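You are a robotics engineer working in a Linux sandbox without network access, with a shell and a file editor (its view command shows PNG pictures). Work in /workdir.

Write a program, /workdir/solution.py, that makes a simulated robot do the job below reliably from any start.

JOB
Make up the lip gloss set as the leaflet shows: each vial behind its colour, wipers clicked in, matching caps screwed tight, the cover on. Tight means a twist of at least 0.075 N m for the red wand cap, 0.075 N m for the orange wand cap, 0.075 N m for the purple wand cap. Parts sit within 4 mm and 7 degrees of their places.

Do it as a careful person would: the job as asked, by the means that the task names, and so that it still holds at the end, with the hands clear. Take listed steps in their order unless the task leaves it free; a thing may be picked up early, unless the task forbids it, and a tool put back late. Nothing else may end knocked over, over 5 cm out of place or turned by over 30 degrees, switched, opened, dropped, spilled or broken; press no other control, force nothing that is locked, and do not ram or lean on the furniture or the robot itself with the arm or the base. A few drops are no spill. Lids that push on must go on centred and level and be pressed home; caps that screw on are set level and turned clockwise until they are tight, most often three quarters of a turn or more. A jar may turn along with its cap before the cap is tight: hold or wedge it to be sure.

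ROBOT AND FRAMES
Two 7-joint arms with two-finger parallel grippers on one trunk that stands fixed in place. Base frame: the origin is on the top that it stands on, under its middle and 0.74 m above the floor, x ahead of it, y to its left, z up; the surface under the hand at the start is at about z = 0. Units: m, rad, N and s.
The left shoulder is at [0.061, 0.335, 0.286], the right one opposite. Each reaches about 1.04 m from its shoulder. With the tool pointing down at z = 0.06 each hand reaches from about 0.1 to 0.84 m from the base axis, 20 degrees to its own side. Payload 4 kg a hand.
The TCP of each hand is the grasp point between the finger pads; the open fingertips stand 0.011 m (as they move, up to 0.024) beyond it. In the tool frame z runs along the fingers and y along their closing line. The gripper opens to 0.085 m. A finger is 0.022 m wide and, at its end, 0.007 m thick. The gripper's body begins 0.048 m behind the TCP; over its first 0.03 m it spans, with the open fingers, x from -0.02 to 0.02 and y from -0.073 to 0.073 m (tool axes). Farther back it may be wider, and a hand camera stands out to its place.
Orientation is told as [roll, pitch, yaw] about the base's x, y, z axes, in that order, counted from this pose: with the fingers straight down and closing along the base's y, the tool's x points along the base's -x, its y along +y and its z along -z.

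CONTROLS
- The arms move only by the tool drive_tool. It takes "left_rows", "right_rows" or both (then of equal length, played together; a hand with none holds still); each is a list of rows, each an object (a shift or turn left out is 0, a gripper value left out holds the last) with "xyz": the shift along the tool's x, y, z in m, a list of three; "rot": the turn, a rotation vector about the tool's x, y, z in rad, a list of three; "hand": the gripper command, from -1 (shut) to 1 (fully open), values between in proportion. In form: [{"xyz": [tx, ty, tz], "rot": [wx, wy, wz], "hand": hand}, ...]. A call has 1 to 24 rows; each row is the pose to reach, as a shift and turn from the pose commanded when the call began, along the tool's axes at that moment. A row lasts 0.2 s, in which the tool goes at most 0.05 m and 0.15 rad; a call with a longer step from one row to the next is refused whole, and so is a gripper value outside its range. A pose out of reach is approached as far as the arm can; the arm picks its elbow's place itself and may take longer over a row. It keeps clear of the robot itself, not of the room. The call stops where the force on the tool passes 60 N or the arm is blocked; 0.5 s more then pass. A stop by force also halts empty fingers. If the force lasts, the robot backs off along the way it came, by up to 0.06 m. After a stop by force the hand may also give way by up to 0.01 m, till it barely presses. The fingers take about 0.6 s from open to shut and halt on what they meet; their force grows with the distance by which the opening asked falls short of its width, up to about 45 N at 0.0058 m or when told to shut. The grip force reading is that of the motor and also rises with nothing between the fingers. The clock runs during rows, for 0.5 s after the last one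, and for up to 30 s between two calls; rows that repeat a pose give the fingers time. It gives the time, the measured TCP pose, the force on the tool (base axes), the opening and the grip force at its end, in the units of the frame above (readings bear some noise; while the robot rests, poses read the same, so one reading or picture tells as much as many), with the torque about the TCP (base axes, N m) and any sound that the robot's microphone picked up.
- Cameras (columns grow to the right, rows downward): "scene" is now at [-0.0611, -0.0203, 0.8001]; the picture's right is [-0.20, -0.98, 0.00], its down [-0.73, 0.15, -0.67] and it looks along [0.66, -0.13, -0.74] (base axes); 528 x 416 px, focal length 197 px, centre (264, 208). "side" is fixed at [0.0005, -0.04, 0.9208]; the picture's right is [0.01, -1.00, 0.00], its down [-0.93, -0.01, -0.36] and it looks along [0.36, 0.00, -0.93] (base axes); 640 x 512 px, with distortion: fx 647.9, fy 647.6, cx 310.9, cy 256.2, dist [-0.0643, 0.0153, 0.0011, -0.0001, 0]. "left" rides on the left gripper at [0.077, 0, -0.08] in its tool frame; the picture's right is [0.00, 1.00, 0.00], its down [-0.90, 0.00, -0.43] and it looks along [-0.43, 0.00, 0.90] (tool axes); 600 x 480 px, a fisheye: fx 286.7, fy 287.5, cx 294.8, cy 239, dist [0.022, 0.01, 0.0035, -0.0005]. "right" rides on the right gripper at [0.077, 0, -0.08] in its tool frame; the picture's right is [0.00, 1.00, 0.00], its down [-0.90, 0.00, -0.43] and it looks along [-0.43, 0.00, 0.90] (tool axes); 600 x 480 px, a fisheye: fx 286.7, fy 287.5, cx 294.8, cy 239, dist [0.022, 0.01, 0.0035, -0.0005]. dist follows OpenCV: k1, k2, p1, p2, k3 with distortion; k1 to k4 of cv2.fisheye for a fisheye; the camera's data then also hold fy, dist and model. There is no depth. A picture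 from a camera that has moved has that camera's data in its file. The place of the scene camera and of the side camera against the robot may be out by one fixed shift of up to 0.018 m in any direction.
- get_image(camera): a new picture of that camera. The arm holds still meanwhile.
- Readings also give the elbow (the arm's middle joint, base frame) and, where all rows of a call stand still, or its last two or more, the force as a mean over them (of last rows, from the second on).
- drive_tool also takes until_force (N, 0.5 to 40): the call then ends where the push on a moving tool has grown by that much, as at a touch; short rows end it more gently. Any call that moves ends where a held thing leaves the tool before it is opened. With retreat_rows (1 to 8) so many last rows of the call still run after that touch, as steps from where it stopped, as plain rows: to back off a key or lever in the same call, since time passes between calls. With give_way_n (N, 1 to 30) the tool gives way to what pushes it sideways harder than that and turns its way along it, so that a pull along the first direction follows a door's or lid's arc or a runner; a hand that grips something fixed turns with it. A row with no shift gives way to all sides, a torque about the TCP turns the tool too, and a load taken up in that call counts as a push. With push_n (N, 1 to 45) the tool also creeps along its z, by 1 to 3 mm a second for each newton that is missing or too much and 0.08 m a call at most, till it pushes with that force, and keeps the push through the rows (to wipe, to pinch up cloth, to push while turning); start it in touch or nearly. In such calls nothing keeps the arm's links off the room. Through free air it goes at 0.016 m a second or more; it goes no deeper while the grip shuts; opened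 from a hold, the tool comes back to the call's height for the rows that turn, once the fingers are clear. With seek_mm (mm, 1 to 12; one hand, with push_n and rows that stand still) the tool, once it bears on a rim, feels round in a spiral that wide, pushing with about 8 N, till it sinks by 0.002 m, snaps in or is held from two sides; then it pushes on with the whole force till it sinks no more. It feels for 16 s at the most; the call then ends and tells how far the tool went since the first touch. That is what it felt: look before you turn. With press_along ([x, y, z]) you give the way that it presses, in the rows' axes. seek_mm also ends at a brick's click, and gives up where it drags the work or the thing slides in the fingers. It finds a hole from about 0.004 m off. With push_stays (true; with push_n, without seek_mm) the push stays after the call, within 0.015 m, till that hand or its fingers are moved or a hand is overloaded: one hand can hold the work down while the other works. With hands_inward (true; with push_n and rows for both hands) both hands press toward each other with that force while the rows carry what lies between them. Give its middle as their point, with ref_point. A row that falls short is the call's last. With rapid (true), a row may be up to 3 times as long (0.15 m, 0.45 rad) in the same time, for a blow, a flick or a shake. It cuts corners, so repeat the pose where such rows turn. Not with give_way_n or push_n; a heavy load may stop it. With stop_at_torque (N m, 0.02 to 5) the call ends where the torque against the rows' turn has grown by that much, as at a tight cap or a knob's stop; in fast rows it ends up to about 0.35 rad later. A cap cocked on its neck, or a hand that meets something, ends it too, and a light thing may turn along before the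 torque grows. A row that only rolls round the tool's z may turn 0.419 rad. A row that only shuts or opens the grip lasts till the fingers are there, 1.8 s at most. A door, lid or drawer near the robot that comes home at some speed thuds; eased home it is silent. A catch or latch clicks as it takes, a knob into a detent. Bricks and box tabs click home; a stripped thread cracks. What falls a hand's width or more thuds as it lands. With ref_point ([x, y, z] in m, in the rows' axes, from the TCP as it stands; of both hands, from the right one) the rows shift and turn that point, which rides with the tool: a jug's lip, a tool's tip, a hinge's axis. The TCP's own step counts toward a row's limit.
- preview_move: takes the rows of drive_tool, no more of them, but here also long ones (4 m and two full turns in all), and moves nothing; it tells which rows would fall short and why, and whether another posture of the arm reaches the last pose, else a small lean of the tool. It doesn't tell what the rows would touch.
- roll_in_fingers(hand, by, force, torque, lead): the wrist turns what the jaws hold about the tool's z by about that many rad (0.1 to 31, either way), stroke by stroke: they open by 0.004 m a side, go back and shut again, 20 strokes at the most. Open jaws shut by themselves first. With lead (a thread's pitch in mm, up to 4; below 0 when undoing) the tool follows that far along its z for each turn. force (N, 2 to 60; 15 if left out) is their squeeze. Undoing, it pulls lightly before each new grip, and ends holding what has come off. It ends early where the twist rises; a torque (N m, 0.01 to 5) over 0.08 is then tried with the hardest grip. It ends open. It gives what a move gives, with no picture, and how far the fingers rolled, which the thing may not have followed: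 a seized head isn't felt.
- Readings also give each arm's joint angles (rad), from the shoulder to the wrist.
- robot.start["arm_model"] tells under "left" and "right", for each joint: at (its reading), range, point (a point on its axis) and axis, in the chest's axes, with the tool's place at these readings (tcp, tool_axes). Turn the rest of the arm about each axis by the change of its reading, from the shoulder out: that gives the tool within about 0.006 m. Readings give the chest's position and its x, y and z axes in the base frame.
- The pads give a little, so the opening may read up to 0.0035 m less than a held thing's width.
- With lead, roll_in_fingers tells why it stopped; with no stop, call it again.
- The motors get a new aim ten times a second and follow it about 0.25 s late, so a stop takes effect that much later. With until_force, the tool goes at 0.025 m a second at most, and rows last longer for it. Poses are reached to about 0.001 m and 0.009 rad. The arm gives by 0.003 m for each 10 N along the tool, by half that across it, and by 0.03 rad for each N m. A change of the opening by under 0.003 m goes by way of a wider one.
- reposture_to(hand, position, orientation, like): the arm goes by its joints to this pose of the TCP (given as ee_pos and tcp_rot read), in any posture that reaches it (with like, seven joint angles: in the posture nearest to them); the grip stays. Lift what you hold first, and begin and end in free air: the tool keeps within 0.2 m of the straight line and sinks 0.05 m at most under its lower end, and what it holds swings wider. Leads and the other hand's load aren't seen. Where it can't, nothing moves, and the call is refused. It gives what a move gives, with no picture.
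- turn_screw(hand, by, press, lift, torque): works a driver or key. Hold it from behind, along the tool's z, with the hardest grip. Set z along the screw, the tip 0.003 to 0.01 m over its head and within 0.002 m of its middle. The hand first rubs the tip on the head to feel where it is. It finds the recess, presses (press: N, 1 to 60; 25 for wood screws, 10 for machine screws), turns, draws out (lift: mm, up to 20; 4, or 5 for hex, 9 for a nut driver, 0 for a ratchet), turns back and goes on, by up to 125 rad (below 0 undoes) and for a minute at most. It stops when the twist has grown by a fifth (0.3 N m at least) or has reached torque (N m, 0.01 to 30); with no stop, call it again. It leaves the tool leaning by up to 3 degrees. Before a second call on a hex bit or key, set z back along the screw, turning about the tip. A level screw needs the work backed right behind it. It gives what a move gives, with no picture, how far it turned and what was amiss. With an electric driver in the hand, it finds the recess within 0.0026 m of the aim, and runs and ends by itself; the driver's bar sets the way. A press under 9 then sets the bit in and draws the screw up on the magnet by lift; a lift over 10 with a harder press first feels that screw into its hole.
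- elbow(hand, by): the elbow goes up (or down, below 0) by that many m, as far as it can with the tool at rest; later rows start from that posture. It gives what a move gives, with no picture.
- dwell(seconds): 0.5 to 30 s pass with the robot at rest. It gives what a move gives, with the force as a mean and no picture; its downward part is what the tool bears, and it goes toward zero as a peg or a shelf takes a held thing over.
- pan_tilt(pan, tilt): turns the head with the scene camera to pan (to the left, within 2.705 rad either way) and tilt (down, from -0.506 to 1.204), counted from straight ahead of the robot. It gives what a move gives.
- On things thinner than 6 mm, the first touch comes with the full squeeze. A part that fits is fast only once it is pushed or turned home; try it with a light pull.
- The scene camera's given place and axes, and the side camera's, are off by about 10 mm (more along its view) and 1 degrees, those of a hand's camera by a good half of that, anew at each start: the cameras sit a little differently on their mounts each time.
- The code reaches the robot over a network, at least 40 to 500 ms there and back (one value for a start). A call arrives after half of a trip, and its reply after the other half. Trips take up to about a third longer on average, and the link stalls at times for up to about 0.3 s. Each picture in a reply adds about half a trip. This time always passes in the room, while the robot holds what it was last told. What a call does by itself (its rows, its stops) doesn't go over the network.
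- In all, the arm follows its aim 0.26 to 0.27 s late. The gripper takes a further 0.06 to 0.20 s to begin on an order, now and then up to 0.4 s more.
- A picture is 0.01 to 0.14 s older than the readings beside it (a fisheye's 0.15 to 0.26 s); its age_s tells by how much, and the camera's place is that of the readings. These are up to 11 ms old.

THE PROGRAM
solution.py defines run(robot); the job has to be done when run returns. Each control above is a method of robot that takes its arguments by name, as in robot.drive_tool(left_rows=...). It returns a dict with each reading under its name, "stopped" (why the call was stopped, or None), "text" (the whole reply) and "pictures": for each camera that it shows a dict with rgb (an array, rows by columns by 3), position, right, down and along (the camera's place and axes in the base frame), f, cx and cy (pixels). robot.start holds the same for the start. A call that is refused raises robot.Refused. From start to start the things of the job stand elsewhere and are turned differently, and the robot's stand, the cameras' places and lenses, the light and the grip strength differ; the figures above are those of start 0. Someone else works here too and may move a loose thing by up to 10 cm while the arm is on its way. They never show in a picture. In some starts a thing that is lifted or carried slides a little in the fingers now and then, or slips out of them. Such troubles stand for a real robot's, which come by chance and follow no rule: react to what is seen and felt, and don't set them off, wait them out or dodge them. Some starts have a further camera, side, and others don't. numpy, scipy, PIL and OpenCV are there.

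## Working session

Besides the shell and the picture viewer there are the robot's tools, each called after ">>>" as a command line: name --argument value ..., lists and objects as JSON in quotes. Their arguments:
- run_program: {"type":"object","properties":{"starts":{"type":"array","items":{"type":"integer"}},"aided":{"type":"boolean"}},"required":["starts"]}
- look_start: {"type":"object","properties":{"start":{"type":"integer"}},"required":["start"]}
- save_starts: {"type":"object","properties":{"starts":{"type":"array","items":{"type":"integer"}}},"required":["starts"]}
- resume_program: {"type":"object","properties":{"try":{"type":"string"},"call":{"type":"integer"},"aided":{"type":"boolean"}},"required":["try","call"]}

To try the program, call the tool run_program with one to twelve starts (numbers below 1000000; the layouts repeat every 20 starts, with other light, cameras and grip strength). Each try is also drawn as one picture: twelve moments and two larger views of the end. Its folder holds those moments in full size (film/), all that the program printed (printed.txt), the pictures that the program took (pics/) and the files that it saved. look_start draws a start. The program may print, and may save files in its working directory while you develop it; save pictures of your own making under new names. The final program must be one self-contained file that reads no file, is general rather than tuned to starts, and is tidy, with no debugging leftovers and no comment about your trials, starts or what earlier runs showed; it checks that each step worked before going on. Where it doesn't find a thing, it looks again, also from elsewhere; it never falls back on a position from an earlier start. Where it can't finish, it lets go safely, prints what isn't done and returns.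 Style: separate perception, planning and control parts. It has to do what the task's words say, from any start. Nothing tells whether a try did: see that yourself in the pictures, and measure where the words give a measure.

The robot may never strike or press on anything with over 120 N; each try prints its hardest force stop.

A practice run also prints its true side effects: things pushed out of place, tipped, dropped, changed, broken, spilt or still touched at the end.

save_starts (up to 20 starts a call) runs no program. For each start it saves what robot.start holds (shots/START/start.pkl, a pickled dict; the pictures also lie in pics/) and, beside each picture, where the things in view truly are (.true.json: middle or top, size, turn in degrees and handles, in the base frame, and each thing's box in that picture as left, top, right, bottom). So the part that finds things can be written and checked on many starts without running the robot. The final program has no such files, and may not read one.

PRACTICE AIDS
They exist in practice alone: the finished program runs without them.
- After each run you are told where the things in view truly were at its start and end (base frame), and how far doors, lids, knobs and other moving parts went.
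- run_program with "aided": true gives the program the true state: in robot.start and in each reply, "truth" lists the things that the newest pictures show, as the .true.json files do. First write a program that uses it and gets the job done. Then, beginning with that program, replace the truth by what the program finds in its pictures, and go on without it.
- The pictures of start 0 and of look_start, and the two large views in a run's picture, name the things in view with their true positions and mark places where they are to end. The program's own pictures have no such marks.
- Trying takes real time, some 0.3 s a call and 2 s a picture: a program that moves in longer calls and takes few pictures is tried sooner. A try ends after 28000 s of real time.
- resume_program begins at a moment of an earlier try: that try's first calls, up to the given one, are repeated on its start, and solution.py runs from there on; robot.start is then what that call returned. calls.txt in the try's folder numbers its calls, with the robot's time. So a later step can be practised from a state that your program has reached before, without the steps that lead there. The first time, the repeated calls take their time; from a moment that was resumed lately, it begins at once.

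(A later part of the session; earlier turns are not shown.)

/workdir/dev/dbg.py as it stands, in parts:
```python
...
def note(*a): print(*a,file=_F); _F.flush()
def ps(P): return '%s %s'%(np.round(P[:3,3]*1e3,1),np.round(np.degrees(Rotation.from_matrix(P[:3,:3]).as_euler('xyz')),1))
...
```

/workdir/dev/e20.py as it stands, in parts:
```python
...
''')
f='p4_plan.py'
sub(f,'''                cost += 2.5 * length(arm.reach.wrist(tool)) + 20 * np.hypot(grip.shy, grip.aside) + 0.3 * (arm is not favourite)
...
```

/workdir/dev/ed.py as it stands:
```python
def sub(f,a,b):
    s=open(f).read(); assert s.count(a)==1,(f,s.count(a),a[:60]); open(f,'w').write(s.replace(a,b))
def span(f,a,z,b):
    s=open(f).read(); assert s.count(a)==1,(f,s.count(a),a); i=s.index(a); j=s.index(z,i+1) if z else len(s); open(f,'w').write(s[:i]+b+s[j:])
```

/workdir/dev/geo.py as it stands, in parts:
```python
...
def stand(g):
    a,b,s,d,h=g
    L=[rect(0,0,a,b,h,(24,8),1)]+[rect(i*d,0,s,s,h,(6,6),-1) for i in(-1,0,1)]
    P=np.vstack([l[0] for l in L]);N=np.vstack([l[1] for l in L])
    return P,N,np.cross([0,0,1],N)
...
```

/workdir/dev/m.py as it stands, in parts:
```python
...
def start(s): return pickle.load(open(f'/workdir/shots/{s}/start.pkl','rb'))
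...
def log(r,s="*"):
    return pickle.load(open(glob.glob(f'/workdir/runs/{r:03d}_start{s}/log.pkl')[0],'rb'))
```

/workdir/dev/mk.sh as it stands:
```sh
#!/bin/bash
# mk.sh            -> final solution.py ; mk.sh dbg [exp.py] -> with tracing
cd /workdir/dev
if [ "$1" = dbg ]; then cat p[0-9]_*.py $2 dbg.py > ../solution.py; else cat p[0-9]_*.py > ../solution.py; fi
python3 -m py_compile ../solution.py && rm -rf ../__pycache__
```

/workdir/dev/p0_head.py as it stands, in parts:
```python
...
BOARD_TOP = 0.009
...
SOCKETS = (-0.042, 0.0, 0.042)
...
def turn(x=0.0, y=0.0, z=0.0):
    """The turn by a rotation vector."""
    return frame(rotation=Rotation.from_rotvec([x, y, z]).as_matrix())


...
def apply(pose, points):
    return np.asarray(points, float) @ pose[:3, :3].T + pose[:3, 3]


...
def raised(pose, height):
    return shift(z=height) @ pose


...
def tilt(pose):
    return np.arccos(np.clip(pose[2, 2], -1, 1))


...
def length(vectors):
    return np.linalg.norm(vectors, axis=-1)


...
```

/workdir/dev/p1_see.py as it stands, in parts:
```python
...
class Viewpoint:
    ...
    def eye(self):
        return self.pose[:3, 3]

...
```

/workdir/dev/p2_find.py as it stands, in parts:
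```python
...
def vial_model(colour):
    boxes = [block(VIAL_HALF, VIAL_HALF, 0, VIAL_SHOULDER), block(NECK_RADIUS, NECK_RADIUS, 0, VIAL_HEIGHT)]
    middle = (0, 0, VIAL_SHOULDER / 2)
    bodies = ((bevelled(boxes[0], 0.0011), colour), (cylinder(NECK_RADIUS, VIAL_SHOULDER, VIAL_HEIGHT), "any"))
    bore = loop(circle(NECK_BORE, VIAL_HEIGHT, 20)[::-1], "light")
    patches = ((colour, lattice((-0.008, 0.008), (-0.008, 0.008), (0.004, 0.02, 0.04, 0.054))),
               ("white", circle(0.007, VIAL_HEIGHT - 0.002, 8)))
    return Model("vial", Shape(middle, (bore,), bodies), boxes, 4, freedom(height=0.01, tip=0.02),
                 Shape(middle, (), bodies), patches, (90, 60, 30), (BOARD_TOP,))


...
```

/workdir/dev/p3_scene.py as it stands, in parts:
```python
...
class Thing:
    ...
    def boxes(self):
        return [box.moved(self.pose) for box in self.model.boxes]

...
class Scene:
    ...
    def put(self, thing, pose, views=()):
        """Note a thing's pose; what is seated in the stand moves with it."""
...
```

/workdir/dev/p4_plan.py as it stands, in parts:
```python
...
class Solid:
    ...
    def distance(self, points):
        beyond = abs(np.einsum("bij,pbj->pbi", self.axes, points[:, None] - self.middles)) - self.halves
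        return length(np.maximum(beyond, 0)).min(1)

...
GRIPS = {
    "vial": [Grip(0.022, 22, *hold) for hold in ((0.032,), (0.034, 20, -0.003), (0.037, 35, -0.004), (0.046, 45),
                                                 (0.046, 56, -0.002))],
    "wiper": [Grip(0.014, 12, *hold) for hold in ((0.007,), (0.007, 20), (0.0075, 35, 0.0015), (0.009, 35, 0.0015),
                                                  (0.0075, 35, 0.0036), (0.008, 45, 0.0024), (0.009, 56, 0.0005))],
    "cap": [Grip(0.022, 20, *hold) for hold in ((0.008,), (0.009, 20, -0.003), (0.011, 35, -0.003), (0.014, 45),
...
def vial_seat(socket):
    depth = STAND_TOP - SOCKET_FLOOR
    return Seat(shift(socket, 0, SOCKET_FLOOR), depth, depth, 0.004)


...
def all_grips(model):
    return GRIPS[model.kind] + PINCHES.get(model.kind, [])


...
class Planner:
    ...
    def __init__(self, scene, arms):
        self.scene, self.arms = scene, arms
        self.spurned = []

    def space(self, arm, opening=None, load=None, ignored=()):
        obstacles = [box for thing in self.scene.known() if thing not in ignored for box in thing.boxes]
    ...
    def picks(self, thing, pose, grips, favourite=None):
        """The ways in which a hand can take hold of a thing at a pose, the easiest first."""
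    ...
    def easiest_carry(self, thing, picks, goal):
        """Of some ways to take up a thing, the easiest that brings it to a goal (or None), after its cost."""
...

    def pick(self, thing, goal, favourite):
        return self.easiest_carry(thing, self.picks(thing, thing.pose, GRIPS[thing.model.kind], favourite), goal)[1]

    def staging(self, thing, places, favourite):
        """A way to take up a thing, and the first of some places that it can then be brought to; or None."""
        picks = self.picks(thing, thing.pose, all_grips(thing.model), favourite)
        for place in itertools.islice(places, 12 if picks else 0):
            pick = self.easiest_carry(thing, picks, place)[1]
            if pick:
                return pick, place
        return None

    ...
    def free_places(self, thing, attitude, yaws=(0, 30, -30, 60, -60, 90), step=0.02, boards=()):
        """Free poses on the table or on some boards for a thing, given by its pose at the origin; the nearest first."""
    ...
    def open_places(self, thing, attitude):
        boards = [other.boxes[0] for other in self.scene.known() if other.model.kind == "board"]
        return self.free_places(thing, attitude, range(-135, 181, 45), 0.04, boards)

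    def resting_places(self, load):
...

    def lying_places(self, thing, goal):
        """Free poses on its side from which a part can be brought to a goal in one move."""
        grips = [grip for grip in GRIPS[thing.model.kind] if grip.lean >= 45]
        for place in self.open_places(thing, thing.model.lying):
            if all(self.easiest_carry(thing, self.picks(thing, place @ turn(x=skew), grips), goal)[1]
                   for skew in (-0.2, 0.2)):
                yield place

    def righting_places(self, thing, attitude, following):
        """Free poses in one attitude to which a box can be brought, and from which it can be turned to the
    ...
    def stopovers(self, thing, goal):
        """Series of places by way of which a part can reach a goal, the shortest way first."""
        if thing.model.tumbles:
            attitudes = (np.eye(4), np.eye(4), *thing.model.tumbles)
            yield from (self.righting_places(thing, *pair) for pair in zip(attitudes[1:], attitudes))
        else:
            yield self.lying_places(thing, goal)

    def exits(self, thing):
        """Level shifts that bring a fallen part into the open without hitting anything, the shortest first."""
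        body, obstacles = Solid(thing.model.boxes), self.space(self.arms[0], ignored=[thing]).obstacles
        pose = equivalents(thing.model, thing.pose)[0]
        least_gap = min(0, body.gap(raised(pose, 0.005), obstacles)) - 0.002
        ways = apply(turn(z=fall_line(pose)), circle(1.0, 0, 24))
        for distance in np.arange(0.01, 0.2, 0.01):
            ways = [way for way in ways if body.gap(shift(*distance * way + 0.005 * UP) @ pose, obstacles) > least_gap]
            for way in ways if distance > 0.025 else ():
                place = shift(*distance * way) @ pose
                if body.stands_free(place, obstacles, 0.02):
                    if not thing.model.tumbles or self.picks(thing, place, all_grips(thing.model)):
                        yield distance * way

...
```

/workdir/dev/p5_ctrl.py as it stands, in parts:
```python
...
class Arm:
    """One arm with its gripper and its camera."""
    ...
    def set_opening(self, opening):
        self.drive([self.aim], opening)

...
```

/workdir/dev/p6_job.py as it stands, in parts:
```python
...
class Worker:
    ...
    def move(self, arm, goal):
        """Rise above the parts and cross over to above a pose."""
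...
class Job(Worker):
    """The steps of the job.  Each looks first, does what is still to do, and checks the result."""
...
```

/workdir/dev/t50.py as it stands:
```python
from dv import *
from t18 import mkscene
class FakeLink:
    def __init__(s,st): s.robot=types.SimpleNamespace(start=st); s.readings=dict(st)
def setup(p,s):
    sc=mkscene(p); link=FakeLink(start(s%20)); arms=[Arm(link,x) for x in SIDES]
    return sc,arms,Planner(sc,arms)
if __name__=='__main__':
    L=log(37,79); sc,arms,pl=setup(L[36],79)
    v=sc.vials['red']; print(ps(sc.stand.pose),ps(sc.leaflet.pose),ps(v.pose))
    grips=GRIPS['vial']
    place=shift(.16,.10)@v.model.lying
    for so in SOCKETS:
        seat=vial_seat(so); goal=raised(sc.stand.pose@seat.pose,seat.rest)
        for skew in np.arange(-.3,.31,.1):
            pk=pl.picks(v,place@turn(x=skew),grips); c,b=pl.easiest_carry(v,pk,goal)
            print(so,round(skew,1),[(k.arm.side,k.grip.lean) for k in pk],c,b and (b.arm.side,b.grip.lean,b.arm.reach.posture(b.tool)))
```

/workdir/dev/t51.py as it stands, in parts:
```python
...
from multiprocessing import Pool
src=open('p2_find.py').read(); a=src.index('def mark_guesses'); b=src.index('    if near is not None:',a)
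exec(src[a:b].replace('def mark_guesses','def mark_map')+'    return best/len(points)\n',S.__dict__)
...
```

```bash
cd /workdir/dev; cat > e27.py <<'E'
from ed import *
sub('p4_plan.py','''        self.spurned = []
''','''        self.spurned = []
        self.dead_ends = []
''')
sub('p4_plan.py','''    def pick(self, thing, goal, favourite):
        return self.easiest_carry(thing, self.picks(thing, thing.pose, GRIPS[thing.model.kind], favourite), goal)[1]
''','''    def pick(self, thing, goal, favourite):
        """The easiest way to take up a thing and bring it to a goal.  If there is none, its pose is a dead end."""
        pick = self.easiest_carry(thing, self.picks(thing, thing.pose, GRIPS[thing.model.kind], favourite), goal)[1]
        if pick is None:
            self.dead_ends.append(thing.pose)
        return pick

    def is_dead_end(self, place):
        return any(length(place[:3, 3] - pose[:3, 3]) < 0.02 and place[:3, 2] @ pose[:3, 2] > 0.95
                   for pose in self.dead_ends)
''')
sub('p4_plan.py','''        return self.free_places(thing, attitude, range(-135, 181, 45), 0.04, boards)
''','''        places = self.free_places(thing, attitude, range(-135, 181, 45), 0.04, boards)
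        return itertools.filterfalse(self.is_dead_end, places)
''')
sub('p4_plan.py','for skew in (-0.2, 0.2)):','for skew in (0, -0.2, 0.2, -0.1, 0.1)):')
E
python e27.py; cat > t52.py <<'E'
from t50 import *
from multiprocessing import Pool
def one(a):
    r,s=a; L=log(r,s); out=[]
    # scenes: first picture with all things known, and a late one
    ks=[k for k,p in enumerate(L) if len(p['scene'])>=14]
    for k,kind in ((ks[min(8,len(ks)-1)],'vials'),(ks[len(ks)//3],'wipers'),(ks[len(ks)*2//3],'caps')):
        sc,arms,pl=setup(L[k],s)
        for part in sc.parts:
            if part.pose is not None and sc.stand.boxes[0].distance(part.pose[:3,3]*(1,1,0)+(0,0,.01))==0: sc.seat(part)
        cand=[p for p in getattr(sc,kind).values() if p not in sc.seated] or list(getattr(sc,kind).values())
        v=cand[0]; sc.seat(v,False)
        for so in SOCKETS:
            seat={'vials':vial_seat,'wipers':wiper_seat,'caps':cap_seat}[kind](so); goal=raised(sc.stand.pose@seat.pose,seat.rest)
            if any(p.model.kind==v.model.kind and length(p.pose[:2,3]-goal[:2,3])<.005 for p in sc.seated): continue
            v.last_place=np.array((.28,.1,0)); t=time.time(); n=len(list(itertools.islice(pl.lying_places(v,goal),3))); out.append('%s %d %.0fs'%(kind[0],n,time.time()-t)); break
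    return f'{s} '+' | '.join(out)
if __name__=='__main__':
  A=[(37,s) for s in (78,79,80,81,82,83,84,85,86,87,91)]+[(24,48),(25,49),(25,50),(25,52),(25,53),(26,74),(25,55),(25,56),(25,57)]
  with Pool(2) as p:
    for o in p.imap(one,A): print(o,flush=True)
E
time OMP_NUM_THREADS=1 python t52.py
```

```text
78 v 3 2s | w 3 4s | c 3 2s
79 v 3 1s | w 3 4s | c 3 3s
80 v 3 4s | w 3 5s | c 3 3s
81 v 3 3s | w 3 6s | c 3 4s
82 v 3 6s | w 3 9s | c 3 6s
83 v 3 11s | w 3 5s | c 3 7s
84 v 3 2s | w 3 4s | c 3 3s
85 v 3 6s | w 3 13s | c 3 10s
86 v 3 2s | w 3 4s | c 3 2s
87 v 3 2s | w 3 3s | c 3 3s
91 v 3 1s | w 3 7s | c 3 1s
48 v 3 2s | w 3 5s | c 3 3s
49 v 3 2s | w 3 5s | c 3 4s
50 v 3 3s | w 3 5s | c 3 5s
52 v 3 3s | w 3 2s | c 3 6s
53 v 3 2s | w 3 4s | c 3 3s
74 v 0 7s | w 3 6s | c 3 8s
55 v 3 2s | w 3 4s | c 3 3s
56 v 3 3s | w 3 4s | c 3 5s
57 v 3 4s | w 3 6s | c 3 9s
real	2m20.098s
user	4m21.760s
sys	0m0.847s
```

```bash
cd /workdir/dev; cat > e28.py <<'E'
from ed import *
sub('p4_plan.py','''    def lying_places(self, thing, goal):
        """Free poses on its side from which a part can be brought to a goal in one move."""''','''    def lying_places(self, thing, goal, skews):
        """Free poses on its side from which a part can be brought to a goal in one move, even if it lies askew."""''')
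sub('p4_plan.py','for skew in (0, -0.2, 0.2, -0.1, 0.1)):','for skew in skews):')
sub('p4_plan.py','''            yield self.lying_places(thing, goal)
''','''            yield from (self.lying_places(thing, goal, skews) for skews in ((0, -0.2, 0.2, -0.1, 0.1), (0,)))
''')
E
python e28.py; cat > t53.py <<'E'
from t50 import *
for r,s in ((26,74),(26,777714),(20,54)):
    L=log(r,s); ks=[k for k,p in enumerate(L) if len(p['scene'])>=14]
    sc,arms,pl=setup(L[ks[8]],s); print(ps(sc.stand.pose),ps(sc.leaflet.pose))
    for part in sc.parts:
        if part.pose is not None and sc.stand.boxes[0].distance(part.pose[:3,3]*(1,1,0)+(0,0,.01))==0: sc.seat(part)
    v=[p for p in sc.vials.values() if p not in sc.seated][0]
    for so in SOCKETS:
        seat=vial_seat(so); goal=raised(sc.stand.pose@seat.pose,seat.rest)
        for sk in ((0,-.2,.2,-.1,.1),(-.2,.2),(0,)):
            P=list(itertools.islice(pl.lying_places(v,goal,sk),10)); print(so,sk,len(P),[tuple(np.round(p[:2,3],2)) for p in P[:2]])
    break
E
python t53.py 2>&1 | sed 's/np.float64//g'
```

```text
[254.6  106.26   0.  ] [   0.     0.  -145.4] [348. 130.   0.] [ 0.  0. -1.]
-0.042 (0, -0.2, 0.2, -0.1, 0.1) 0 []
-0.042 (-0.2, 0.2) 0 []
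-0.042 (0,) 0 []
0.0 (0, -0.2, 0.2, -0.1, 0.1) 5 [((0.14), (0.2)), ((0.16), (0.21))]
0.0 (-0.2, 0.2) 7 [((0.4), (-0.11)), ((0.14), (0.2))]
0.0 (0,) 10 [((0.18), (0.2)), ((0.42), (-0.12))]
0.042 (0, -0.2, 0.2, -0.1, 0.1) 0 []
0.042 (-0.2, 0.2) 0 []
0.042 (0,) 0 []
```

```bash
cd /workdir/dev; cat > e29.py <<'E'
from ed import *
span('p4_plan.py','''        if thing.model.tumbles:
            attitudes = (np.eye(4), np.eye(4)''','''    def exits(''','''        if thing.model.tilts:
            yield from (self.lying_places(thing, goal, skews) for skews in ((0, -0.2, 0.2, -0.1, 0.1), (0,)))
        if thing.model.tumbles:
            attitudes = (np.eye(4), np.eye(4), *thing.model.tumbles)
            yield from (self.righting_places(thing, *pair) for pair in zip(attitudes[1:], attitudes))

''')
sub('p2_find.py','''patches, (90, 60, 30), (BOARD_TOP,))''','''patches, (90, 60, 30), (BOARD_TOP,), tumbles=(turn(y=np.pi / 2),))''')
E
python e29.py; cat > t54.py <<'E'
from t50 import *
from multiprocessing import Pool
def cases(r,s):
    L=log(r,s); done=set()
    for k,p in enumerate(L):
        if not p['who'].endswith('hover>look') or 'fit_cover' in p['who']: continue
        kind=p['who'].split('>')[0][4:]
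        sc,arms,pl=setup(p,s)
        if sc.stand.pose is None: continue
        so=min(SOCKETS,key=lambda x:length(apply(sc.stand.pose,(x,0,0))[:2]-p['tool'][:2,3]))
        if (kind,so) in done: continue
        done.add((kind,so))
        for part in sc.parts:
            if part.pose is not None and sc.stand.boxes[0].distance(part.pose[:3,3]*(1,1,0)+(0,0,.01))==0: sc.seat(part)
        v=next(x for x in getattr(sc,kind+'s').values() if x.pose is None)
        seat={'vial':vial_seat,'wiper':wiper_seat,'cap':cap_seat}[kind](so)
        yield sc,arms,pl,v,raised(sc.stand.pose@seat.pose,seat.rest)
def one(a):
    out=[]
    for sc,arms,pl,v,goal in cases(*a):
        v.last_place=np.array((.28,.1,0)); t=time.time()
        n=next((i for i,sk in enumerate(((0,-.2,.2,-.1,.1),(0,))) if next(pl.lying_places(v,goal,sk),None) is not None),'NONE')
        out.append('%s %s %.0fs'%(v.model.kind[0],n,time.time()-t))
    return f'{a[1]%20} '+' | '.join(out)
A=[(37,s) for s in (78,80,81,82,83,84,85,86,87,91)]+[(26,59),(24,48),(25,49),(25,50),(25,52),(25,53),(26,74),(25,55),(25,56),(25,57)]
if __name__=='__main__':
  with Pool(2) as p:
    for o in p.imap(one,A): print(o,flush=True)
E
python -c "
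from dv import *
print(set(p['who'] for p in log(26,74)))"; time OMP_NUM_THREADS=1 timeout 560 python t54.py
```

```text
{'fit_wiper>insert>hover>look', 'fit_wiper>inspect>look_at>look', 'fit_cap>inspect>look_at>look', 'fit_cap>fetch>take>look', 'fit_cap>reach_onto>look', 'fit_wiper>fetch>take>look', 'fit_cap>insert>hover>look', 'fit_cover>insert>hover>look', 'survey>sweep>look', 'fit_vial>fetch>take>look', 'fit_vial>insert>hover>look', 'fit_vial>inspect>look_at>look', 'fit_wiper>reach_onto>look', 'read_stand>look_at>look', 'calibrate>look', 'fit_cover>inspect>look_at>look', 'fit_cover>fetch>take>look'}
18 v 0 1s | v 0 1s | v 0 3s | w 0 1s | w 0 1s | w 0 1s | c 0 1s | c 0 1s | c 0 1s
0 v 0 1s | v 0 1s | v 0 1s | w 0 2s | w 0 2s | w 0 2s | c 0 1s | c 0 1s | c 0 1s
1 v 0 1s | v 0 1s | v 0 1s | w 0 1s | w 0 1s | w 0 1s | c 0 3s | c 0 2s | c 0 6s
2 v 0 2s | v 0 3s | v 0 1s | w 0 4s | w 0 4s | w 0 2s | c 0 3s | c 0 2s | c 0 1s
3 v 0 5s | v 0 1s | v 0 1s | w 0 3s | w 0 4s | w 0 3s | c 0 3s | c 0 3s | c 0 3s
4 v 0 0s | v 0 1s | v 0 2s | w 0 2s | w 0 2s | w 0 2s | c 0 1s | c 0 1s | c 0 1s
5 v 0 2s | v 0 1s | v 0 0s | w 0 6s | w 0 4s | w 0 4s | c 0 5s | c 0 2s | c 0 2s
6 v 0 0s | v 0 0s | v 0 0s | w 0 1s | w 0 1s | w 0 1s | c 0 1s | c 0 1s | c 0 1s
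7 v 0 1s | v 0 1s | v 0 3s | w 0 1s | w 0 2s | w 0 1s | c 0 1s | c 0 1s | c 0 1s
11 v 0 1s | v 0 1s | v 0 0s | w 0 3s | w 0 1s | w 0 1s | c 0 1s | c 0 1s | c 0 2s
19 v 0 1s | v 0 1s | v 0 0s | w 0 1s | w 0 1s | w 0 1s | c 0 1s | c 0 1s | c 0 1s
8 v 0 0s | v 0 0s | v 0 2s | w 0 1s | w 0 2s | w 0 1s | c 0 0s | c 0 0s | c 0 1s
9 v 0 0s | v 0 1s | v 0 0s | w 0 2s | w 0 2s | w 0 1s | c 0 1s | c 0 1s | c 0 1s
10 v 0 1s | v 0 1s | v 0 1s | w 0 1s | w 0 2s | w 0 2s | c 0 1s | c 0 1s | c 0 1s
12 v 0 1s | v 0 2s | v 0 2s | w 0 1s | w 0 1s | w 0 2s | c 0 1s | c 0 2s | c 0 2s
13 v 0 1s | v 0 0s | v 0 0s | w 0 1s | w 0 1s | w 0 1s | c 0 1s | c 0 1s | c 0 1s
14 v NONE 10s | v NONE 11s | v NONE 15s | w 0 4s | w 0 1s | w 0 2s | c 0 2s | c 0 3s | c 0 15s
15 v 0 1s | v 0 1s | v 0 0s | w 0 1s | w 0 1s | w 0 2s | c 0 1s | c 0 1s | c 0 1s
16 v 0 0s | v NONE 8s | v 0 3s | w 0 1s | w 0 1s | w 0 1s | c 0 0s | c 0 0s | c 0 0s
17 v 0 1s | v 0 1s | v 0 2s | w 0 2s | w 0 2s | w 0 1s | c 0 3s | c 0 3s | c 0 1s
real	2m49.565s
user	5m6.675s
sys	0m0.881s
```

```bash
cd /workdir/dev; cat xdrop.py; cat > t55.py <<'E'
from t54 import *
def one(a):
    r,s,which=a; out=[]; rng=np.random.default_rng(s+which)
    sc,arms,pl,v,goal=list(itertools.islice(cases(r,s),3))[which]
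    v.last_place=goal[:3,3]+(0,.1,0)
    places=list(itertools.islice(pl.open_places(v,v.model.lying),150))
    for k in rng.choice(len(places),6,replace=False):
        pl.dead_ends.clear(); sc.put(v,places[k]); t=time.time(); way=''
        for _ in range(6):
            if pl.pick(v,goal,arms[0]): way+='OK'; break
            plan=next(filter(None,(pl.staging(v,P,arms[0]) for P in pl.stopovers(v,goal))),None)
            if not plan: way+='STUCK picks %d'%len(pl.picks(v,v.pose,all_grips(v.model))); break
            sc.put(v,plan[1]); way+='U' if tilt(v.pose)<.1 else 'L'
        out.append('%s %s %.0fs'%(np.round(places[k][:2,3],2),way,time.time()-t))
    return f'{s%20} {which} '+' | '.join(out)
if __name__=='__main__':
  with Pool(2) as p:
    for o in p.imap(one,[(26,74,0),(26,74,2),(25,56,1),(26,74,1)]): print(o,flush=True)
E
time OMP_NUM_THREADS=1 timeout 560 python t55.py
```

```text
# ---- experiment: let parts fall in mid-carry ----
_DROP={'done':set(),'rng':None}
_rep=Arm.reposture
def _rep2(self,joints,tool=None):
    if _DROP['rng'] is None: _DROP['rng']=np.random.default_rng(int(self.link.robot.start['pictures']['left']['rgb'].sum()))
    rng=_DROP['rng']
    if self.load and self.load.thing not in _DROP['done'] and self.load.thing.model.kind!='stand':
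        _DROP['done'].add(self.load.thing)
        if rng.random()<{'vial':.4,'wiper':.5,'cap':.6,'cover':1}[self.load.thing.model.kind]:
            since=self.pose; load=self.load
            _rep(self,self.joints+(joints-self.joints)*rng.uniform(.05,.85))
            self.load=None; self.set_opening(self.opening+.012); self.load=load
            note('  DROPPED',load.thing.name,ps(self.pose@load.pose))
            try: _rep(self,joints)
            finally: load.thing.last_place=(since[:3,3]+self.pose[:3,3])/2
    _rep(self,joints,tool)
Arm.reposture=_rep2
14 0 [ 0.38 -0.2 ] LUOK 63s | [0.42 0.4 ] UOK 17s | [ 0.38 -0.2 ] LUOK 70s | [0.25 0.02] LUOK 66s | [ 0.34 -0.2 ] LUOK 100s | [ 0.46 -0.2 ] LUOK 91s
14 2 [ 0.38 -0.2 ] LUOK 66s | [0.42 0.4 ] LUOK 94s | [ 0.41 -0.14] LUOK 74s | [0.38 0.4 ] LUOK 71s | [ 0.29 -0.3 ] LUOK 71s | [ 0.36 -0.21] LUOK 100s
real	9m20.009s
user	0m0.409s
sys	0m0.087s
```

```bash
pkill -f t55.py; cd /workdir/dev; cat > xvial.py <<'E'

# ---- experiment: let vials fall in mid-carry; stop after the vials ----
_DROP={'done':set(),'rng':None}
_rep=Arm.reposture
def _rep2(self,joints,tool=None):
    if _DROP['rng'] is None: _DROP['rng']=np.random.default_rng(int(self.link.robot.start['pictures']['left']['rgb'].sum()))
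    rng=_DROP['rng']
    if self.load and self.load.thing not in _DROP['done'] and self.load.thing.model.kind=='vial' and len(_DROP['done'])<2:
            _DROP['done'].add(self.load.thing)
            since=self.pose; load=self.load
            _rep(self,self.joints+(joints-self.joints)*rng.uniform(.2,.8))
            self.load=None; self.set_opening(self.opening+.012); self.load=load
            note('  DROPPED',load.thing.name,ps(self.pose@load.pose))
            try: _rep(self,joints)
            finally: load.thing.last_place=(since[:3,3]+self.pose[:3,3])/2
    _rep(self,joints,tool)
Arm.reposture=_rep2
_steps=Job.steps
Job.steps=lambda self:[s for s in _steps(self) if not any(w in s[0] for w in ('wiper','cap','cover'))]
E
./mk.sh dbg xvial.py
```

```text
(no output)
```

>>> run_program --starts '[88,74,56]' --aided true

```text
start 88: the program ran to its end; ended at 470 s after 188 calls; force stops 0; side effects: none; picture: runs/038_start88/film.png
truly, at the start (base frame, m): gloss stand middle [0.216, 0.068, 0.015], turned 147.0 degrees; red gloss vial middle [0.323, 0.265, 0.044], turned -86.0 degrees; orange gloss vial middle [0.327, 0.21, 0.044], turned -86.0 degrees; purple gloss vial middle [0.319, 0.32, 0.044], turned -86.0 degrees; clear cover middle [0.351, -0.199, 0.058], turned 93.0 degrees; white wiper middle [0.262, 0.319, 0.017], turned 42.0 degrees; red wand cap middle [0.268, -0.303, 0.055], turned -72.0 degrees; white wiper middle [0.25, 0.26, 0.017], turned -86.0 degrees; orange wand cap middle [0.235, -0.198, 0.055], turned -72.0 degrees; white wiper middle [0.254, 0.224, 0.017], turned -72.0 degrees; purple wand cap middle [0.252, -0.251, 0.055], turned -72.0 degrees; gloss set leaflet middle [0.56, -0.01, 0.133], turned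 -90.0 degrees; wand board middle [0.294, -0.237, 0.032], turned -72.0 degrees; vial board middle [0.288, 0.263, 0.009], turned -86.0 degrees
truly, at the end (base frame, m): gloss stand middle [0.216, 0.068, 0.015], turned 147.0 degrees; red gloss vial middle [0.252, 0.046, 0.048], turned -33.0 degrees; orange gloss vial middle [0.217, 0.068, 0.048], turned -33.0 degrees; purple gloss vial middle [0.181, 0.091, 0.048], turned -123.0 degrees; clear cover middle [0.351, -0.199, 0.058], turned 93.0 degrees; white wiper middle [0.262, 0.319, 0.017], turned 42.0 degrees; red wand cap middle [0.268, -0.303, 0.055], turned -72.0 degrees; white wiper middle [0.25, 0.26, 0.017], turned -86.0 degrees; orange wand cap middle [0.235, -0.198, 0.055], turned -72.0 degrees; white wiper middle [0.254, 0.224, 0.017], turned -72.0 degrees; purple wand cap middle [0.252, -0.251, 0.055], turned -72.0 degrees; vial board middle [0.288, 0.263, 0.009], turned -86.0 degrees; wand board middle [0.294, -0.237, 0.032], turned -72.0 degrees
Trying again: the red vial slipped out of the fingers
Trying again: the red vial slipped out of the fingers
Trying again: the orange vial slipped out of the fingers
The set is made up.

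start 74: the program ran to its end; ended at 917 s after 297 calls; force stops 0; side effects: none; picture: runs/038_start74/film.png
truly, at the start (base frame, m): gloss stand middle [0.255, 0.105, 0.015], turned -146.0 degrees; red gloss vial middle [0.251, 0.37, 0.044], turned -78.0 degrees; orange gloss vial middle [0.277, 0.329, 0.044], turned 172.0 degrees; purple gloss vial middle [0.24, 0.424, 0.044], turned -78.0 degrees; clear cover middle [0.26, -0.124, 0.058], turned -102.0 degrees; white wiper middle [0.168, 0.409, 0.017], turned -78.0 degrees; red wand cap middle [0.155, -0.157, 0.055], turned -102.0 degrees; white wiper middle [0.18, 0.355, 0.017], turned -78.0 degrees; orange wand cap middle [0.178, -0.05, 0.055], turned -102.0 degrees; white wiper middle [0.191, 0.301, 0.017], turned -78.0 degrees; purple wand cap middle [0.167, -0.104, 0.055], turned -102.0 degrees; gloss set leaflet middle [0.443, 0.13, 0.133], turned -91.0 degrees; vial board middle [0.217, 0.363, 0.009], turned -78.0 degrees; wand board middle [0.211, -0.113, 0.032], turned -102.0 degrees
truly, at the end (base frame, m): gloss stand middle [0.256, 0.105, 0.015], turned -146.0 degrees; red gloss vial middle [0.29, 0.129, 0.048], turned -56.0 degrees; orange gloss vial middle [0.256, 0.105, 0.048], turned -146.0 degrees; purple gloss vial middle [0.221, 0.081, 0.048], turned -55.0 degrees; clear cover middle [0.26, -0.124, 0.058], turned -102.0 degrees; white wiper middle [0.168, 0.409, 0.017], turned -78.0 degrees; red wand cap middle [0.155, -0.157, 0.055], turned -102.0 degrees; white wiper middle [0.18, 0.355, 0.017], turned -78.0 degrees; orange wand cap middle [0.178, -0.05, 0.055], turned -102.0 degrees; white wiper middle [0.191, 0.301, 0.017], turned -78.0 degrees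; purple wand cap middle [0.167, -0.104, 0.055], turned -102.0 degrees; vial board middle [0.217, 0.363, 0.009], turned -78.0 degrees; gloss set leaflet middle [0.443, 0.13, 0.133], turned -91.0 degrees; wand board middle [0.211, -0.113, 0.032], turned -102.0 degrees
Trying again: the red vial slipped out of the fingers
Trying again: the orange vial slipped out of the fingers
Trying again: the right hand can't bring the orange vial to its place
Trying again: the orange vial is no longer where it was
Trying again: the right arm was stopped: stopped in row 4 (right hand): the arm was blocked (upper arm on something outside); the commanded pose is now the measured one
The set is made up.

start 56: the program ran to its end; ended at 688 s after 255 calls; force stops 0; side effects: none; picture: runs/038_start56/film.png
truly, at the start (base frame, m): gloss stand middle [0.278, 0.03, 0.015], turned 1.0 degrees; red gloss vial middle [0.33, 0.315, 0.044], turned 57.0 degrees; orange gloss vial middle [0.308, 0.246, 0.044], turned -92.0 degrees; purple gloss vial middle [0.329, 0.37, 0.044], turned 97.0 degrees; clear cover middle [0.295, -0.176, 0.058], turned -58.0 degrees; white wiper middle [0.238, 0.358, 0.017], turned -92.0 degrees; red wand cap middle [0.243, -0.273, 0.055], turned -58.0 degrees; white wiper middle [0.237, 0.303, 0.017], turned -92.0 degrees; orange wand cap middle [0.186, -0.18, 0.055], turned -58.0 degrees; white wiper middle [0.235, 0.248, 0.017], turned -92.0 degrees; purple wand cap middle [0.215, -0.226, 0.055], turned -58.0 degrees; gloss set leaflet middle [0.502, 0.094, 0.133], turned -88.0 degrees; wand board middle [0.253, -0.203, 0.032], turned -58.0 degrees; vial board middle [0.275, 0.302, 0.009], turned -92.0 degrees
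truly, at the end (base frame, m): gloss stand middle [0.278, 0.032, 0.015], turned -2.0 degrees; red gloss vial middle [0.237, 0.033, 0.048], turned 88.0 degrees; orange gloss vial middle [0.279, 0.032, 0.048], turned -92.0 degrees; purple gloss vial middle [0.32, 0.031, 0.048], turned 90.0 degrees; clear cover middle [0.295, -0.176, 0.058], turned -58.0 degrees; white wiper middle [0.238, 0.358, 0.017], turned -92.0 degrees; red wand cap middle [0.243, -0.273, 0.055], turned -58.0 degrees; white wiper middle [0.237, 0.303, 0.017], turned -92.0 degrees; orange wand cap middle [0.186, -0.18, 0.055], turned -58.0 degrees; white wiper middle [0.235, 0.248, 0.017], turned -92.0 degrees; purple wand cap middle [0.215, -0.226, 0.055], turned -58.0 degrees; vial board middle [0.275, 0.302, 0.009], turned -92.0 degrees; wand board middle [0.253, -0.203, 0.032], turned -58.0 degrees; gloss set leaflet middle [0.502, 0.094, 0.133], turned -88.0 degrees
Trying again: the red vial slipped out of the fingers
Trying again: the orange vial slipped out of the fingers
Trying again: the purple vial does not go in
The set is made up.
```

```bash
cd /workdir/dev; grep -B22 -A6 "arm was blocked" ../runs/038_start74/trace.txt | sed -E 's/ +/ /g; s/\[ /[/g; s/, /,/g; s/ T \[[^]]*\]//' | cut -c1-260 | head -50; grep -n "SETBACK\|DROPPED\|LOC orange\|CONF orange" ../runs/038_start74/trace.txt | cut -c1-200
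```

```text
#231 t=748 fit_vial>fetch>take>descend>glide>fly {'until_force': 4} R [160.2 147.8 60.2] [-0.007,0.783,-1.572] F [-0.4,0.5,0.4] w 37.2 0.1 q [1.2 0.7 0.1 2.4 0.4 -0.8 -0. ] | 
#232 fit_vial>fetch>take>look PIC 64
 CONF orange vial True sup 0.97/105 [159.7 210. 10.9] [89.9 90. 0. ] ERR [-0.2 0. -0.1] yaw 0.0 tilt 90
#233 t=752 fit_vial>fetch>take>descend>glide>fly {'until_force': 4} R [159.8 147.1 27.8] [-0.007,0.783,-1.572] F [0.0,0.2,0.0] w 37.2 0.1 q [1.2 0.9 0.1 2.4 0.4 -0.9 0. ] | 
#234 t=753 fit_vial>fetch>take>grasp>squeeze>set_opening R [159.8 147. 27.8] [-0.007,0.783,-1.572] F [-0.6,-1.0,-0.1] w 21.9 24.5 q [1.2 0.9 0.1 2.4 0.4 -0.9 0. ] | 
#235 t=755 fit_vial>fetch>take>glide>fly R [159.4 146.9 48.1] [-0.007,0.782,-1.573] F [-0.1,0.3,-1.2] w 21.9 24.3 q [1.2 0.8 0.1 2.4 0.4 -0.9 -0. ] | 
#236 t=758 fit_vial>insert>hover>move>glide>fly R [160.4 146.6 154.9] [-0.007,0.785,-1.573] F [-1.1,0.4,-0.2] w 21.9 24.3 q [1.1 0.4 -0.1 2.4 0.6 -0.5 -0.2] | 
#237 t=763 fit_vial>insert>hover>move>swing>reposture R [257.8 119.3 247.7] [0.009,0.536,-1.749] F [-0.5,0.3,0.2] w 21.9 24.2 q [0.8 0.2 -0.2 2. -0.2 0.4 0.5] | 
 SETBACK reposture_to was refused: it found no way there; nothing moved
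#238 fit_vial>insert>hover>move>swing>reposture reposture_to EXC reposture_to was refused: it found no way there; nothing moved
#239 t=769 fit_vial>insert>hover>move>swing>fly R [255.2 81.1 194.9] [-0.475,-0.103,-2.925] F [-0.5,0.2,-0.7] w 21.9 24.1 q [0.8 0.4 -0.1 2. -0.7 0.7 -0.2] | 
#240 t=774 fit_vial>insert>hover>move>swing>fly R [264.6 91.2 200.4] [0.002,-0.785,2.161] F [0.4,-0.6,-0.2] w 21.9 23.9 q [0.7 0.5 0. 1.9 -1. 1. -0.9] | 
#241 t=775 fit_vial>insert>hover>move>swing>fly R [264.5 91.2 200.6] [0.002,-0.785,2.163] F [0.8,0.5,-1.3] w 21.9 23.8 q [0.7 0.5 0. 1.9 -1. 1. -0.9] | 
#242 t=780 fit_vial>insert>hover>feel {'until_force': 4} R [263.8 91.2 112.9] [0.002,-0.785,2.161] F [1.1,-0.2,-0.1] w 21.9 23.9 q [0.6 0.7 0. 2. -1.2 0.9 -0.6] | 
#243 fit_vial>insert>hover>look PIC 65
 HELD orange vial sup 0.94/100 moved [0.2 -0. -0.3] [-0. 0.3 -0. ] ERR [-0.8 0.4 -0.5] yaw -146.0 tilt 0
 CONF stand True sup 0.86/285 [255.3 105.1 0. ] [0. 0. -146.1] ERR [0.3 0.1 0. ] yaw -146.0 tilt 0
#244 t=784 fit_vial>insert>lower>feel {'until_force': 4} R [265.2 91.2 98. ] [-0.004,-0.785,2.166] F [0.4,0.1,-0.5] w 21.9 24.2 q [0.6 0.7 0. 2. -1.2 0.9 -0.6] | the right upper arm leant on something,up to 12 N
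#245 t=785 fit_vial>insert>lower>settle R [265.1 91.2 97.9] [-0.004,-0.785,2.166] F [-0.1,-0.4,-0.9] w 21.9 24.3 q [0.6 0.7 0. 2. -1.2 0.9 -0.6] | the right upper arm leant on something,up to 13 N
#246 t=786 fit_vial>insert>lower>settle R [264.5 91.5 97.4] [-0.005,-0.785,2.166] F [-0.3,1.0,-1.0] w 21.9 24.0 q [0.6 0.7 -0. 2. -1.2 0.9 -0.6] | the right upper arm leant on something,up to 16 N
#247 t=788 fit_vial>insert>lower>settle R [263.7 91. 97. ] [-0.004,-0.785,2.166] F [-0.9,0.1,-0.5] w 21.9 24.0 q [0.6 0.7 -0. 2. -1.2 0.9 -0.6] | the right upper arm leant on something,up to 18 N
#248 t=789 fit_vial>insert>lower>settle R [263.9 90.8 97.3] [0.0,-0.785,2.166] F [-0.6,-0.7,-0.4] w 21.9 23.7 q [0.6 0.7 0. 2. -1.2 0.9 -0.6] | the right upper arm leant on something,up to 21 N
#249 t=792 fit_vial>insert>lower>feel {'until_force': 4.0} R [265.4 93.8 94. ] [-0.03,-0.784,2.189] F [-1.7,1.3,-1.5] w 21.9 24.0 q [0.7 0.7 0. 2. -1.3 0.9 -0.5] | the right upper arm leant on something,up to 71 N / hardest press of base,trunk or arm so far: 7
#250 t=794 fit_vial>insert>lower>feel {'until_force': 7} R [267.2 92.5 93.2] [-0.031,-0.782,2.185] F [-0.4,-0.2,0.2] w 21.9 24.5 q [0.6 0.7 0. 2. -1.2 0.8 -0.5] | hardest press of base,trunk or arm so far: 70 N / stopped in row 5 (right hand): the force on the
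#251 t=797 fit_vial>insert>lower>grope {'push_n': 6,'seek_mm': 5,'press_along': [0.7046998387701807,0.021991149662753895,0.709164668165153]} R [263.8 91.8 92.4] [-0.042,-0.79,2.201] F [4.1,-3.1,11.5] w 21.9 24.5 q [0.6 0.7 0. 2. -1.3 0.8 -0.5] | the right tool
#252 t=798 fit_vial>insert>lower>grope>settle R [265.4 92.3 94.5] [-0.028,-0.785,2.182] F [0.4,0.1,-0.6] w 21.9 24.7 q [0.6 0.7 0. 2. -1.2 0.8 -0.5] | the right upper arm leant on something,up to 48 N / hardest press of base,trunk or arm so far: 70 N
#253 t=800 fit_vial>insert>lower>feel {'until_force': 7} R [265.6 92.4 92.8] [-0.028,-0.785,2.182] F [-0.1,-0.1,0.7] w 21.9 24.8 q [0.6 0.7 0. 2. -1.2 0.8 -0.5] | the right upper arm leant on something,up to 4 N / hardest press of base,trunk or arm so far: 70 
#254 t=803 fit_vial>insert>hover>move>glide>fly R [265. 92.5 201. ] [-0.028,-0.785,2.182] F [0.7,0.0,-0.6] w 21.9 24.2 q [0.7 0.5 0.1 1.9 -1. 1. -0.9] | hardest press of base,trunk or arm so far: 70 N
#255 t=808 fit_vial>insert>hover>feel {'until_force': 4} R [264.9 90.9 112.8] [-0.004,-0.791,2.164] F [0.0,0.6,0.0] w 21.9 24.0 q [0.6 0.7 -0. 2. -1.2 0.9 -0.6] | hardest press of base,trunk or arm so far: 70 N
#256 fit_vial>insert>hover>look PIC 66
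 HELD orange vial sup 0.92/99 moved [-0. -0.2 -0.9] [-0.1 0. 0. ] ERR [-0.6 0.4 -0.4] yaw -146.0 tilt 0
 CONF stand True sup 0.85/284 [255.4 105. 0. ] [0. 0. -146.1] ERR [0.4 0. -0. ] yaw -146.0 tilt 0
#257 t=811 fit_vial>insert>lower>feel {'until_force': 4} R [264.8 90.6 98.8] [-0.004,-0.792,2.166] F [0.6,0.3,-0.6] w 21.9 24.4 q [0.6 0.7 0. 2. -1.2 0.9 -0.6] | hardest press of base,trunk or arm so far: 70 N
#258 t=815 fit_vial>insert>lower>feel {'until_force': 4.0} R [265. 91.1 76.9] [-0.004,-0.792,2.166] F [-0.3,0.7,-0.2] w 21.9 24.5 q [0.6 0.8 -0. 2. -1.3 0.8 -0.5] | hardest press of base,trunk or arm so far: 70 N / stopped in row 18 (right hand): the force on 
#259 t=816 fit_vial>insert>let_go>release>set_opening R [265. 91.1 76.8] [-0.004,-0.792,2.166] F [0.2,0.8,0.3] w 33.4 0.1 q [0.6 0.8 -0. 2. -1.3 0.8 -0.5] | hardest press of base,trunk or arm so far: 70 N
#260 t=818 fit_vial>inspect>look_at>move>glide>fly R [261.5 90.8 91.5] [0.009,-0.794,2.159] F [-0.4,-1.0,0.2] w 33.4 0.0 q [0.6 0.7 0. 2. -1.2 0.9 -0.5] | the right upper arm leant on something,up to 64 N / hardest press of base,trunk or arm so far: 70 N / sto
 SETBACK the right arm was stopped: stopped in row 4 (right hand): the arm was blocked (upper arm on something outside); the commanded pose is now the measured one
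#261 t=820 fit_vial>inspect>look_at>move>glide>fly R [261.8 90.9 162.9] [0.009,-0.794,2.161] F [0.1,0.6,0.2] w 33.4 0.0 q [0.7 0.6 0. 2. -1.1 1. -0.8] | the right upper arm leant on something,up to 27 N / hardest press of base,trunk or arm so far: 70 N
#262 t=823 fit_vial>inspect>look_at>move>swing>reposture R [202.3 72.9 163. ] [0.007,-0.434,2.702] F [-0.7,-0.9,0.5] w 33.4 0.0 q [0.9 0.5 -0. 1.8 -0.5 1. -1.1] | hardest press of base,trunk or arm so far: 70 N
#263 t=825 fit_vial>inspect>look_at>move>swing>reposture R [215.3 105.1 149.7] [0.002,-0.002,3.14] F [0.3,0.0,-0.5] w 33.4 0.1 q [1.2 0.5 0. 1.7 -0. 0.9 -1.2] | hardest press of base,trunk or arm so far: 70 N
#264 fit_vial>inspect>look_at>look PIC 67
#265 t=831 fit_vial>inspect>look_at>move>swing>reposture R [215. 105. 150.1] [-0.003,-0.002,-1.572] F [0.8,-0.1,0.2] w 33.4 0.1 q [1.2 0.5 -0. 1.7 0. 0.9 0.3] | hardest press of base,trunk or arm so far: 70 N
#266 fit_vial>inspect>look_at>look PIC 68
50:  LOC orange vial [0, 1, 2, 3, 4, 5] True sup 0.87 3.5s [276.7 329.3   9. ] [ 0.  -0.  -8.3] ERR [-0.3  0.3 -0. ] yaw 172.0 tilt 0
53:  LOC orange cap [0, 1, 2, 3, 4, 5] True sup 0.96 0.4s [178.4 -50.   64. ] [ 0.  0. -0.] ERR [ 0.4 -0.  -0.7] yaw -102.0 tilt 0
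83:  DROPPED red vial [216.3 334.3 135.6] [  7.2  -2.7 -49.8]
85:  SETBACK the red vial slipped out of the fingers
163:  LOC orange vial [39, 40] True sup 0.98 0.2s [277.  329.3   9.2] [-0.  -0.  -8.5] ERR [-0.   0.3  0.2] yaw 172.0 tilt 0
168:  CONF orange vial True sup 0.92/97 [276.9 329.3   9.1] [ 0.  -0.  -8.1] ERR [-0.1  0.3  0.1] yaw 172.0 tilt 0
176:  DROPPED orange vial [275.2 182.6 128.5] [  6.1   2.3 175.8]
178:  SETBACK the orange vial slipped out of the fingers
183:  LOC orange vial [43, 42] False none 2.8s
186:  LOC orange vial [44, 43, 42] False none 6.6s
189:  LOC orange vial [44, 45, 43, 42] True sup 0.83 15.2s [153.9 198.6  10.9] [92.8 90.   0. ] ERR [ 0.2 -0.3 -0.1] yaw -3.0 tilt 90
196:  LOC orange vial [46, 47, 48] True sup 0.84 0.3s [154.4 199.   10.9] [93.2 90.   0. ] ERR [ 0.4  0.  -0.1] yaw -3.0 tilt 90
203:  CONF orange vial True sup 0.97/106 [154.4 198.7  10.9] [93.2 90.   0. ] ERR [ 0.4 -0.3 -0.1] yaw -3.0 tilt 90
207:  SETBACK the right hand can't bring the orange vial to its place
221:  LOC orange vial [50, 51, 52] True sup 0.87 0.3s [154.5 198.6  10.9] [93.2 90.   0. ] ERR [-0.4  0.7 -0.1] yaw -3.0 tilt 90
227:  CONF orange vial False sup 0.08/105 [154.5 198.6  10.9] [93.2 90.   0. ] ERR [-48.4 -34.3  -0.1] yaw -25.0 tilt 90
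228:  SETBACK the orange vial is no longer where it was
237:  LOC orange vial [54, 55, 56] True sup 0.95 10.2s [216.2 229.3  10.9] [115.  90.   0.] ERR [ 0.4 -0.4 -0.1] yaw -25.0 tilt 90
244:  LOC orange vial [57, 58, 59] True sup 0.81 0.2s [216.  229.8  10.9] [114.6  90.    0. ] ERR [ 0.4 -0.  -0.1] yaw -25.0 tilt 90
249:  CONF orange vial True sup 0.96/111 [216.  229.1  10.9] [114.9  90.    0. ] ERR [ 0.3 -0.6 -0.1] yaw -25.0 tilt 90
268:  LOC orange vial [61, 62, 63] True sup 0.88 0.3s [159.6 210.3  10.9] [89.8 90.   0. ] ERR [-0.3  0.3 -0.1] yaw 0.0 tilt 90
274:  CONF orange vial True sup 0.97/105 [159.7 210.   10.9] [89.9 90.   0. ] ERR [-0.2  0.  -0.1] yaw 0.0 tilt 90
280:  SETBACK reposture_to was refused: it found no way there; nothing moved
308:  SETBACK the right arm was stopped: stopped in row 4 (right hand): the arm was blocked (upper arm on something outside); the commanded pose is now the measured one
315:  LOC orange vial [67, 68] True sup 0.90 0.2s [255.9 105.   12.9] [ -0.   -0.  124.2] ERR [-0.1 -0.  -0.1] yaw -146.0 tilt 0
```

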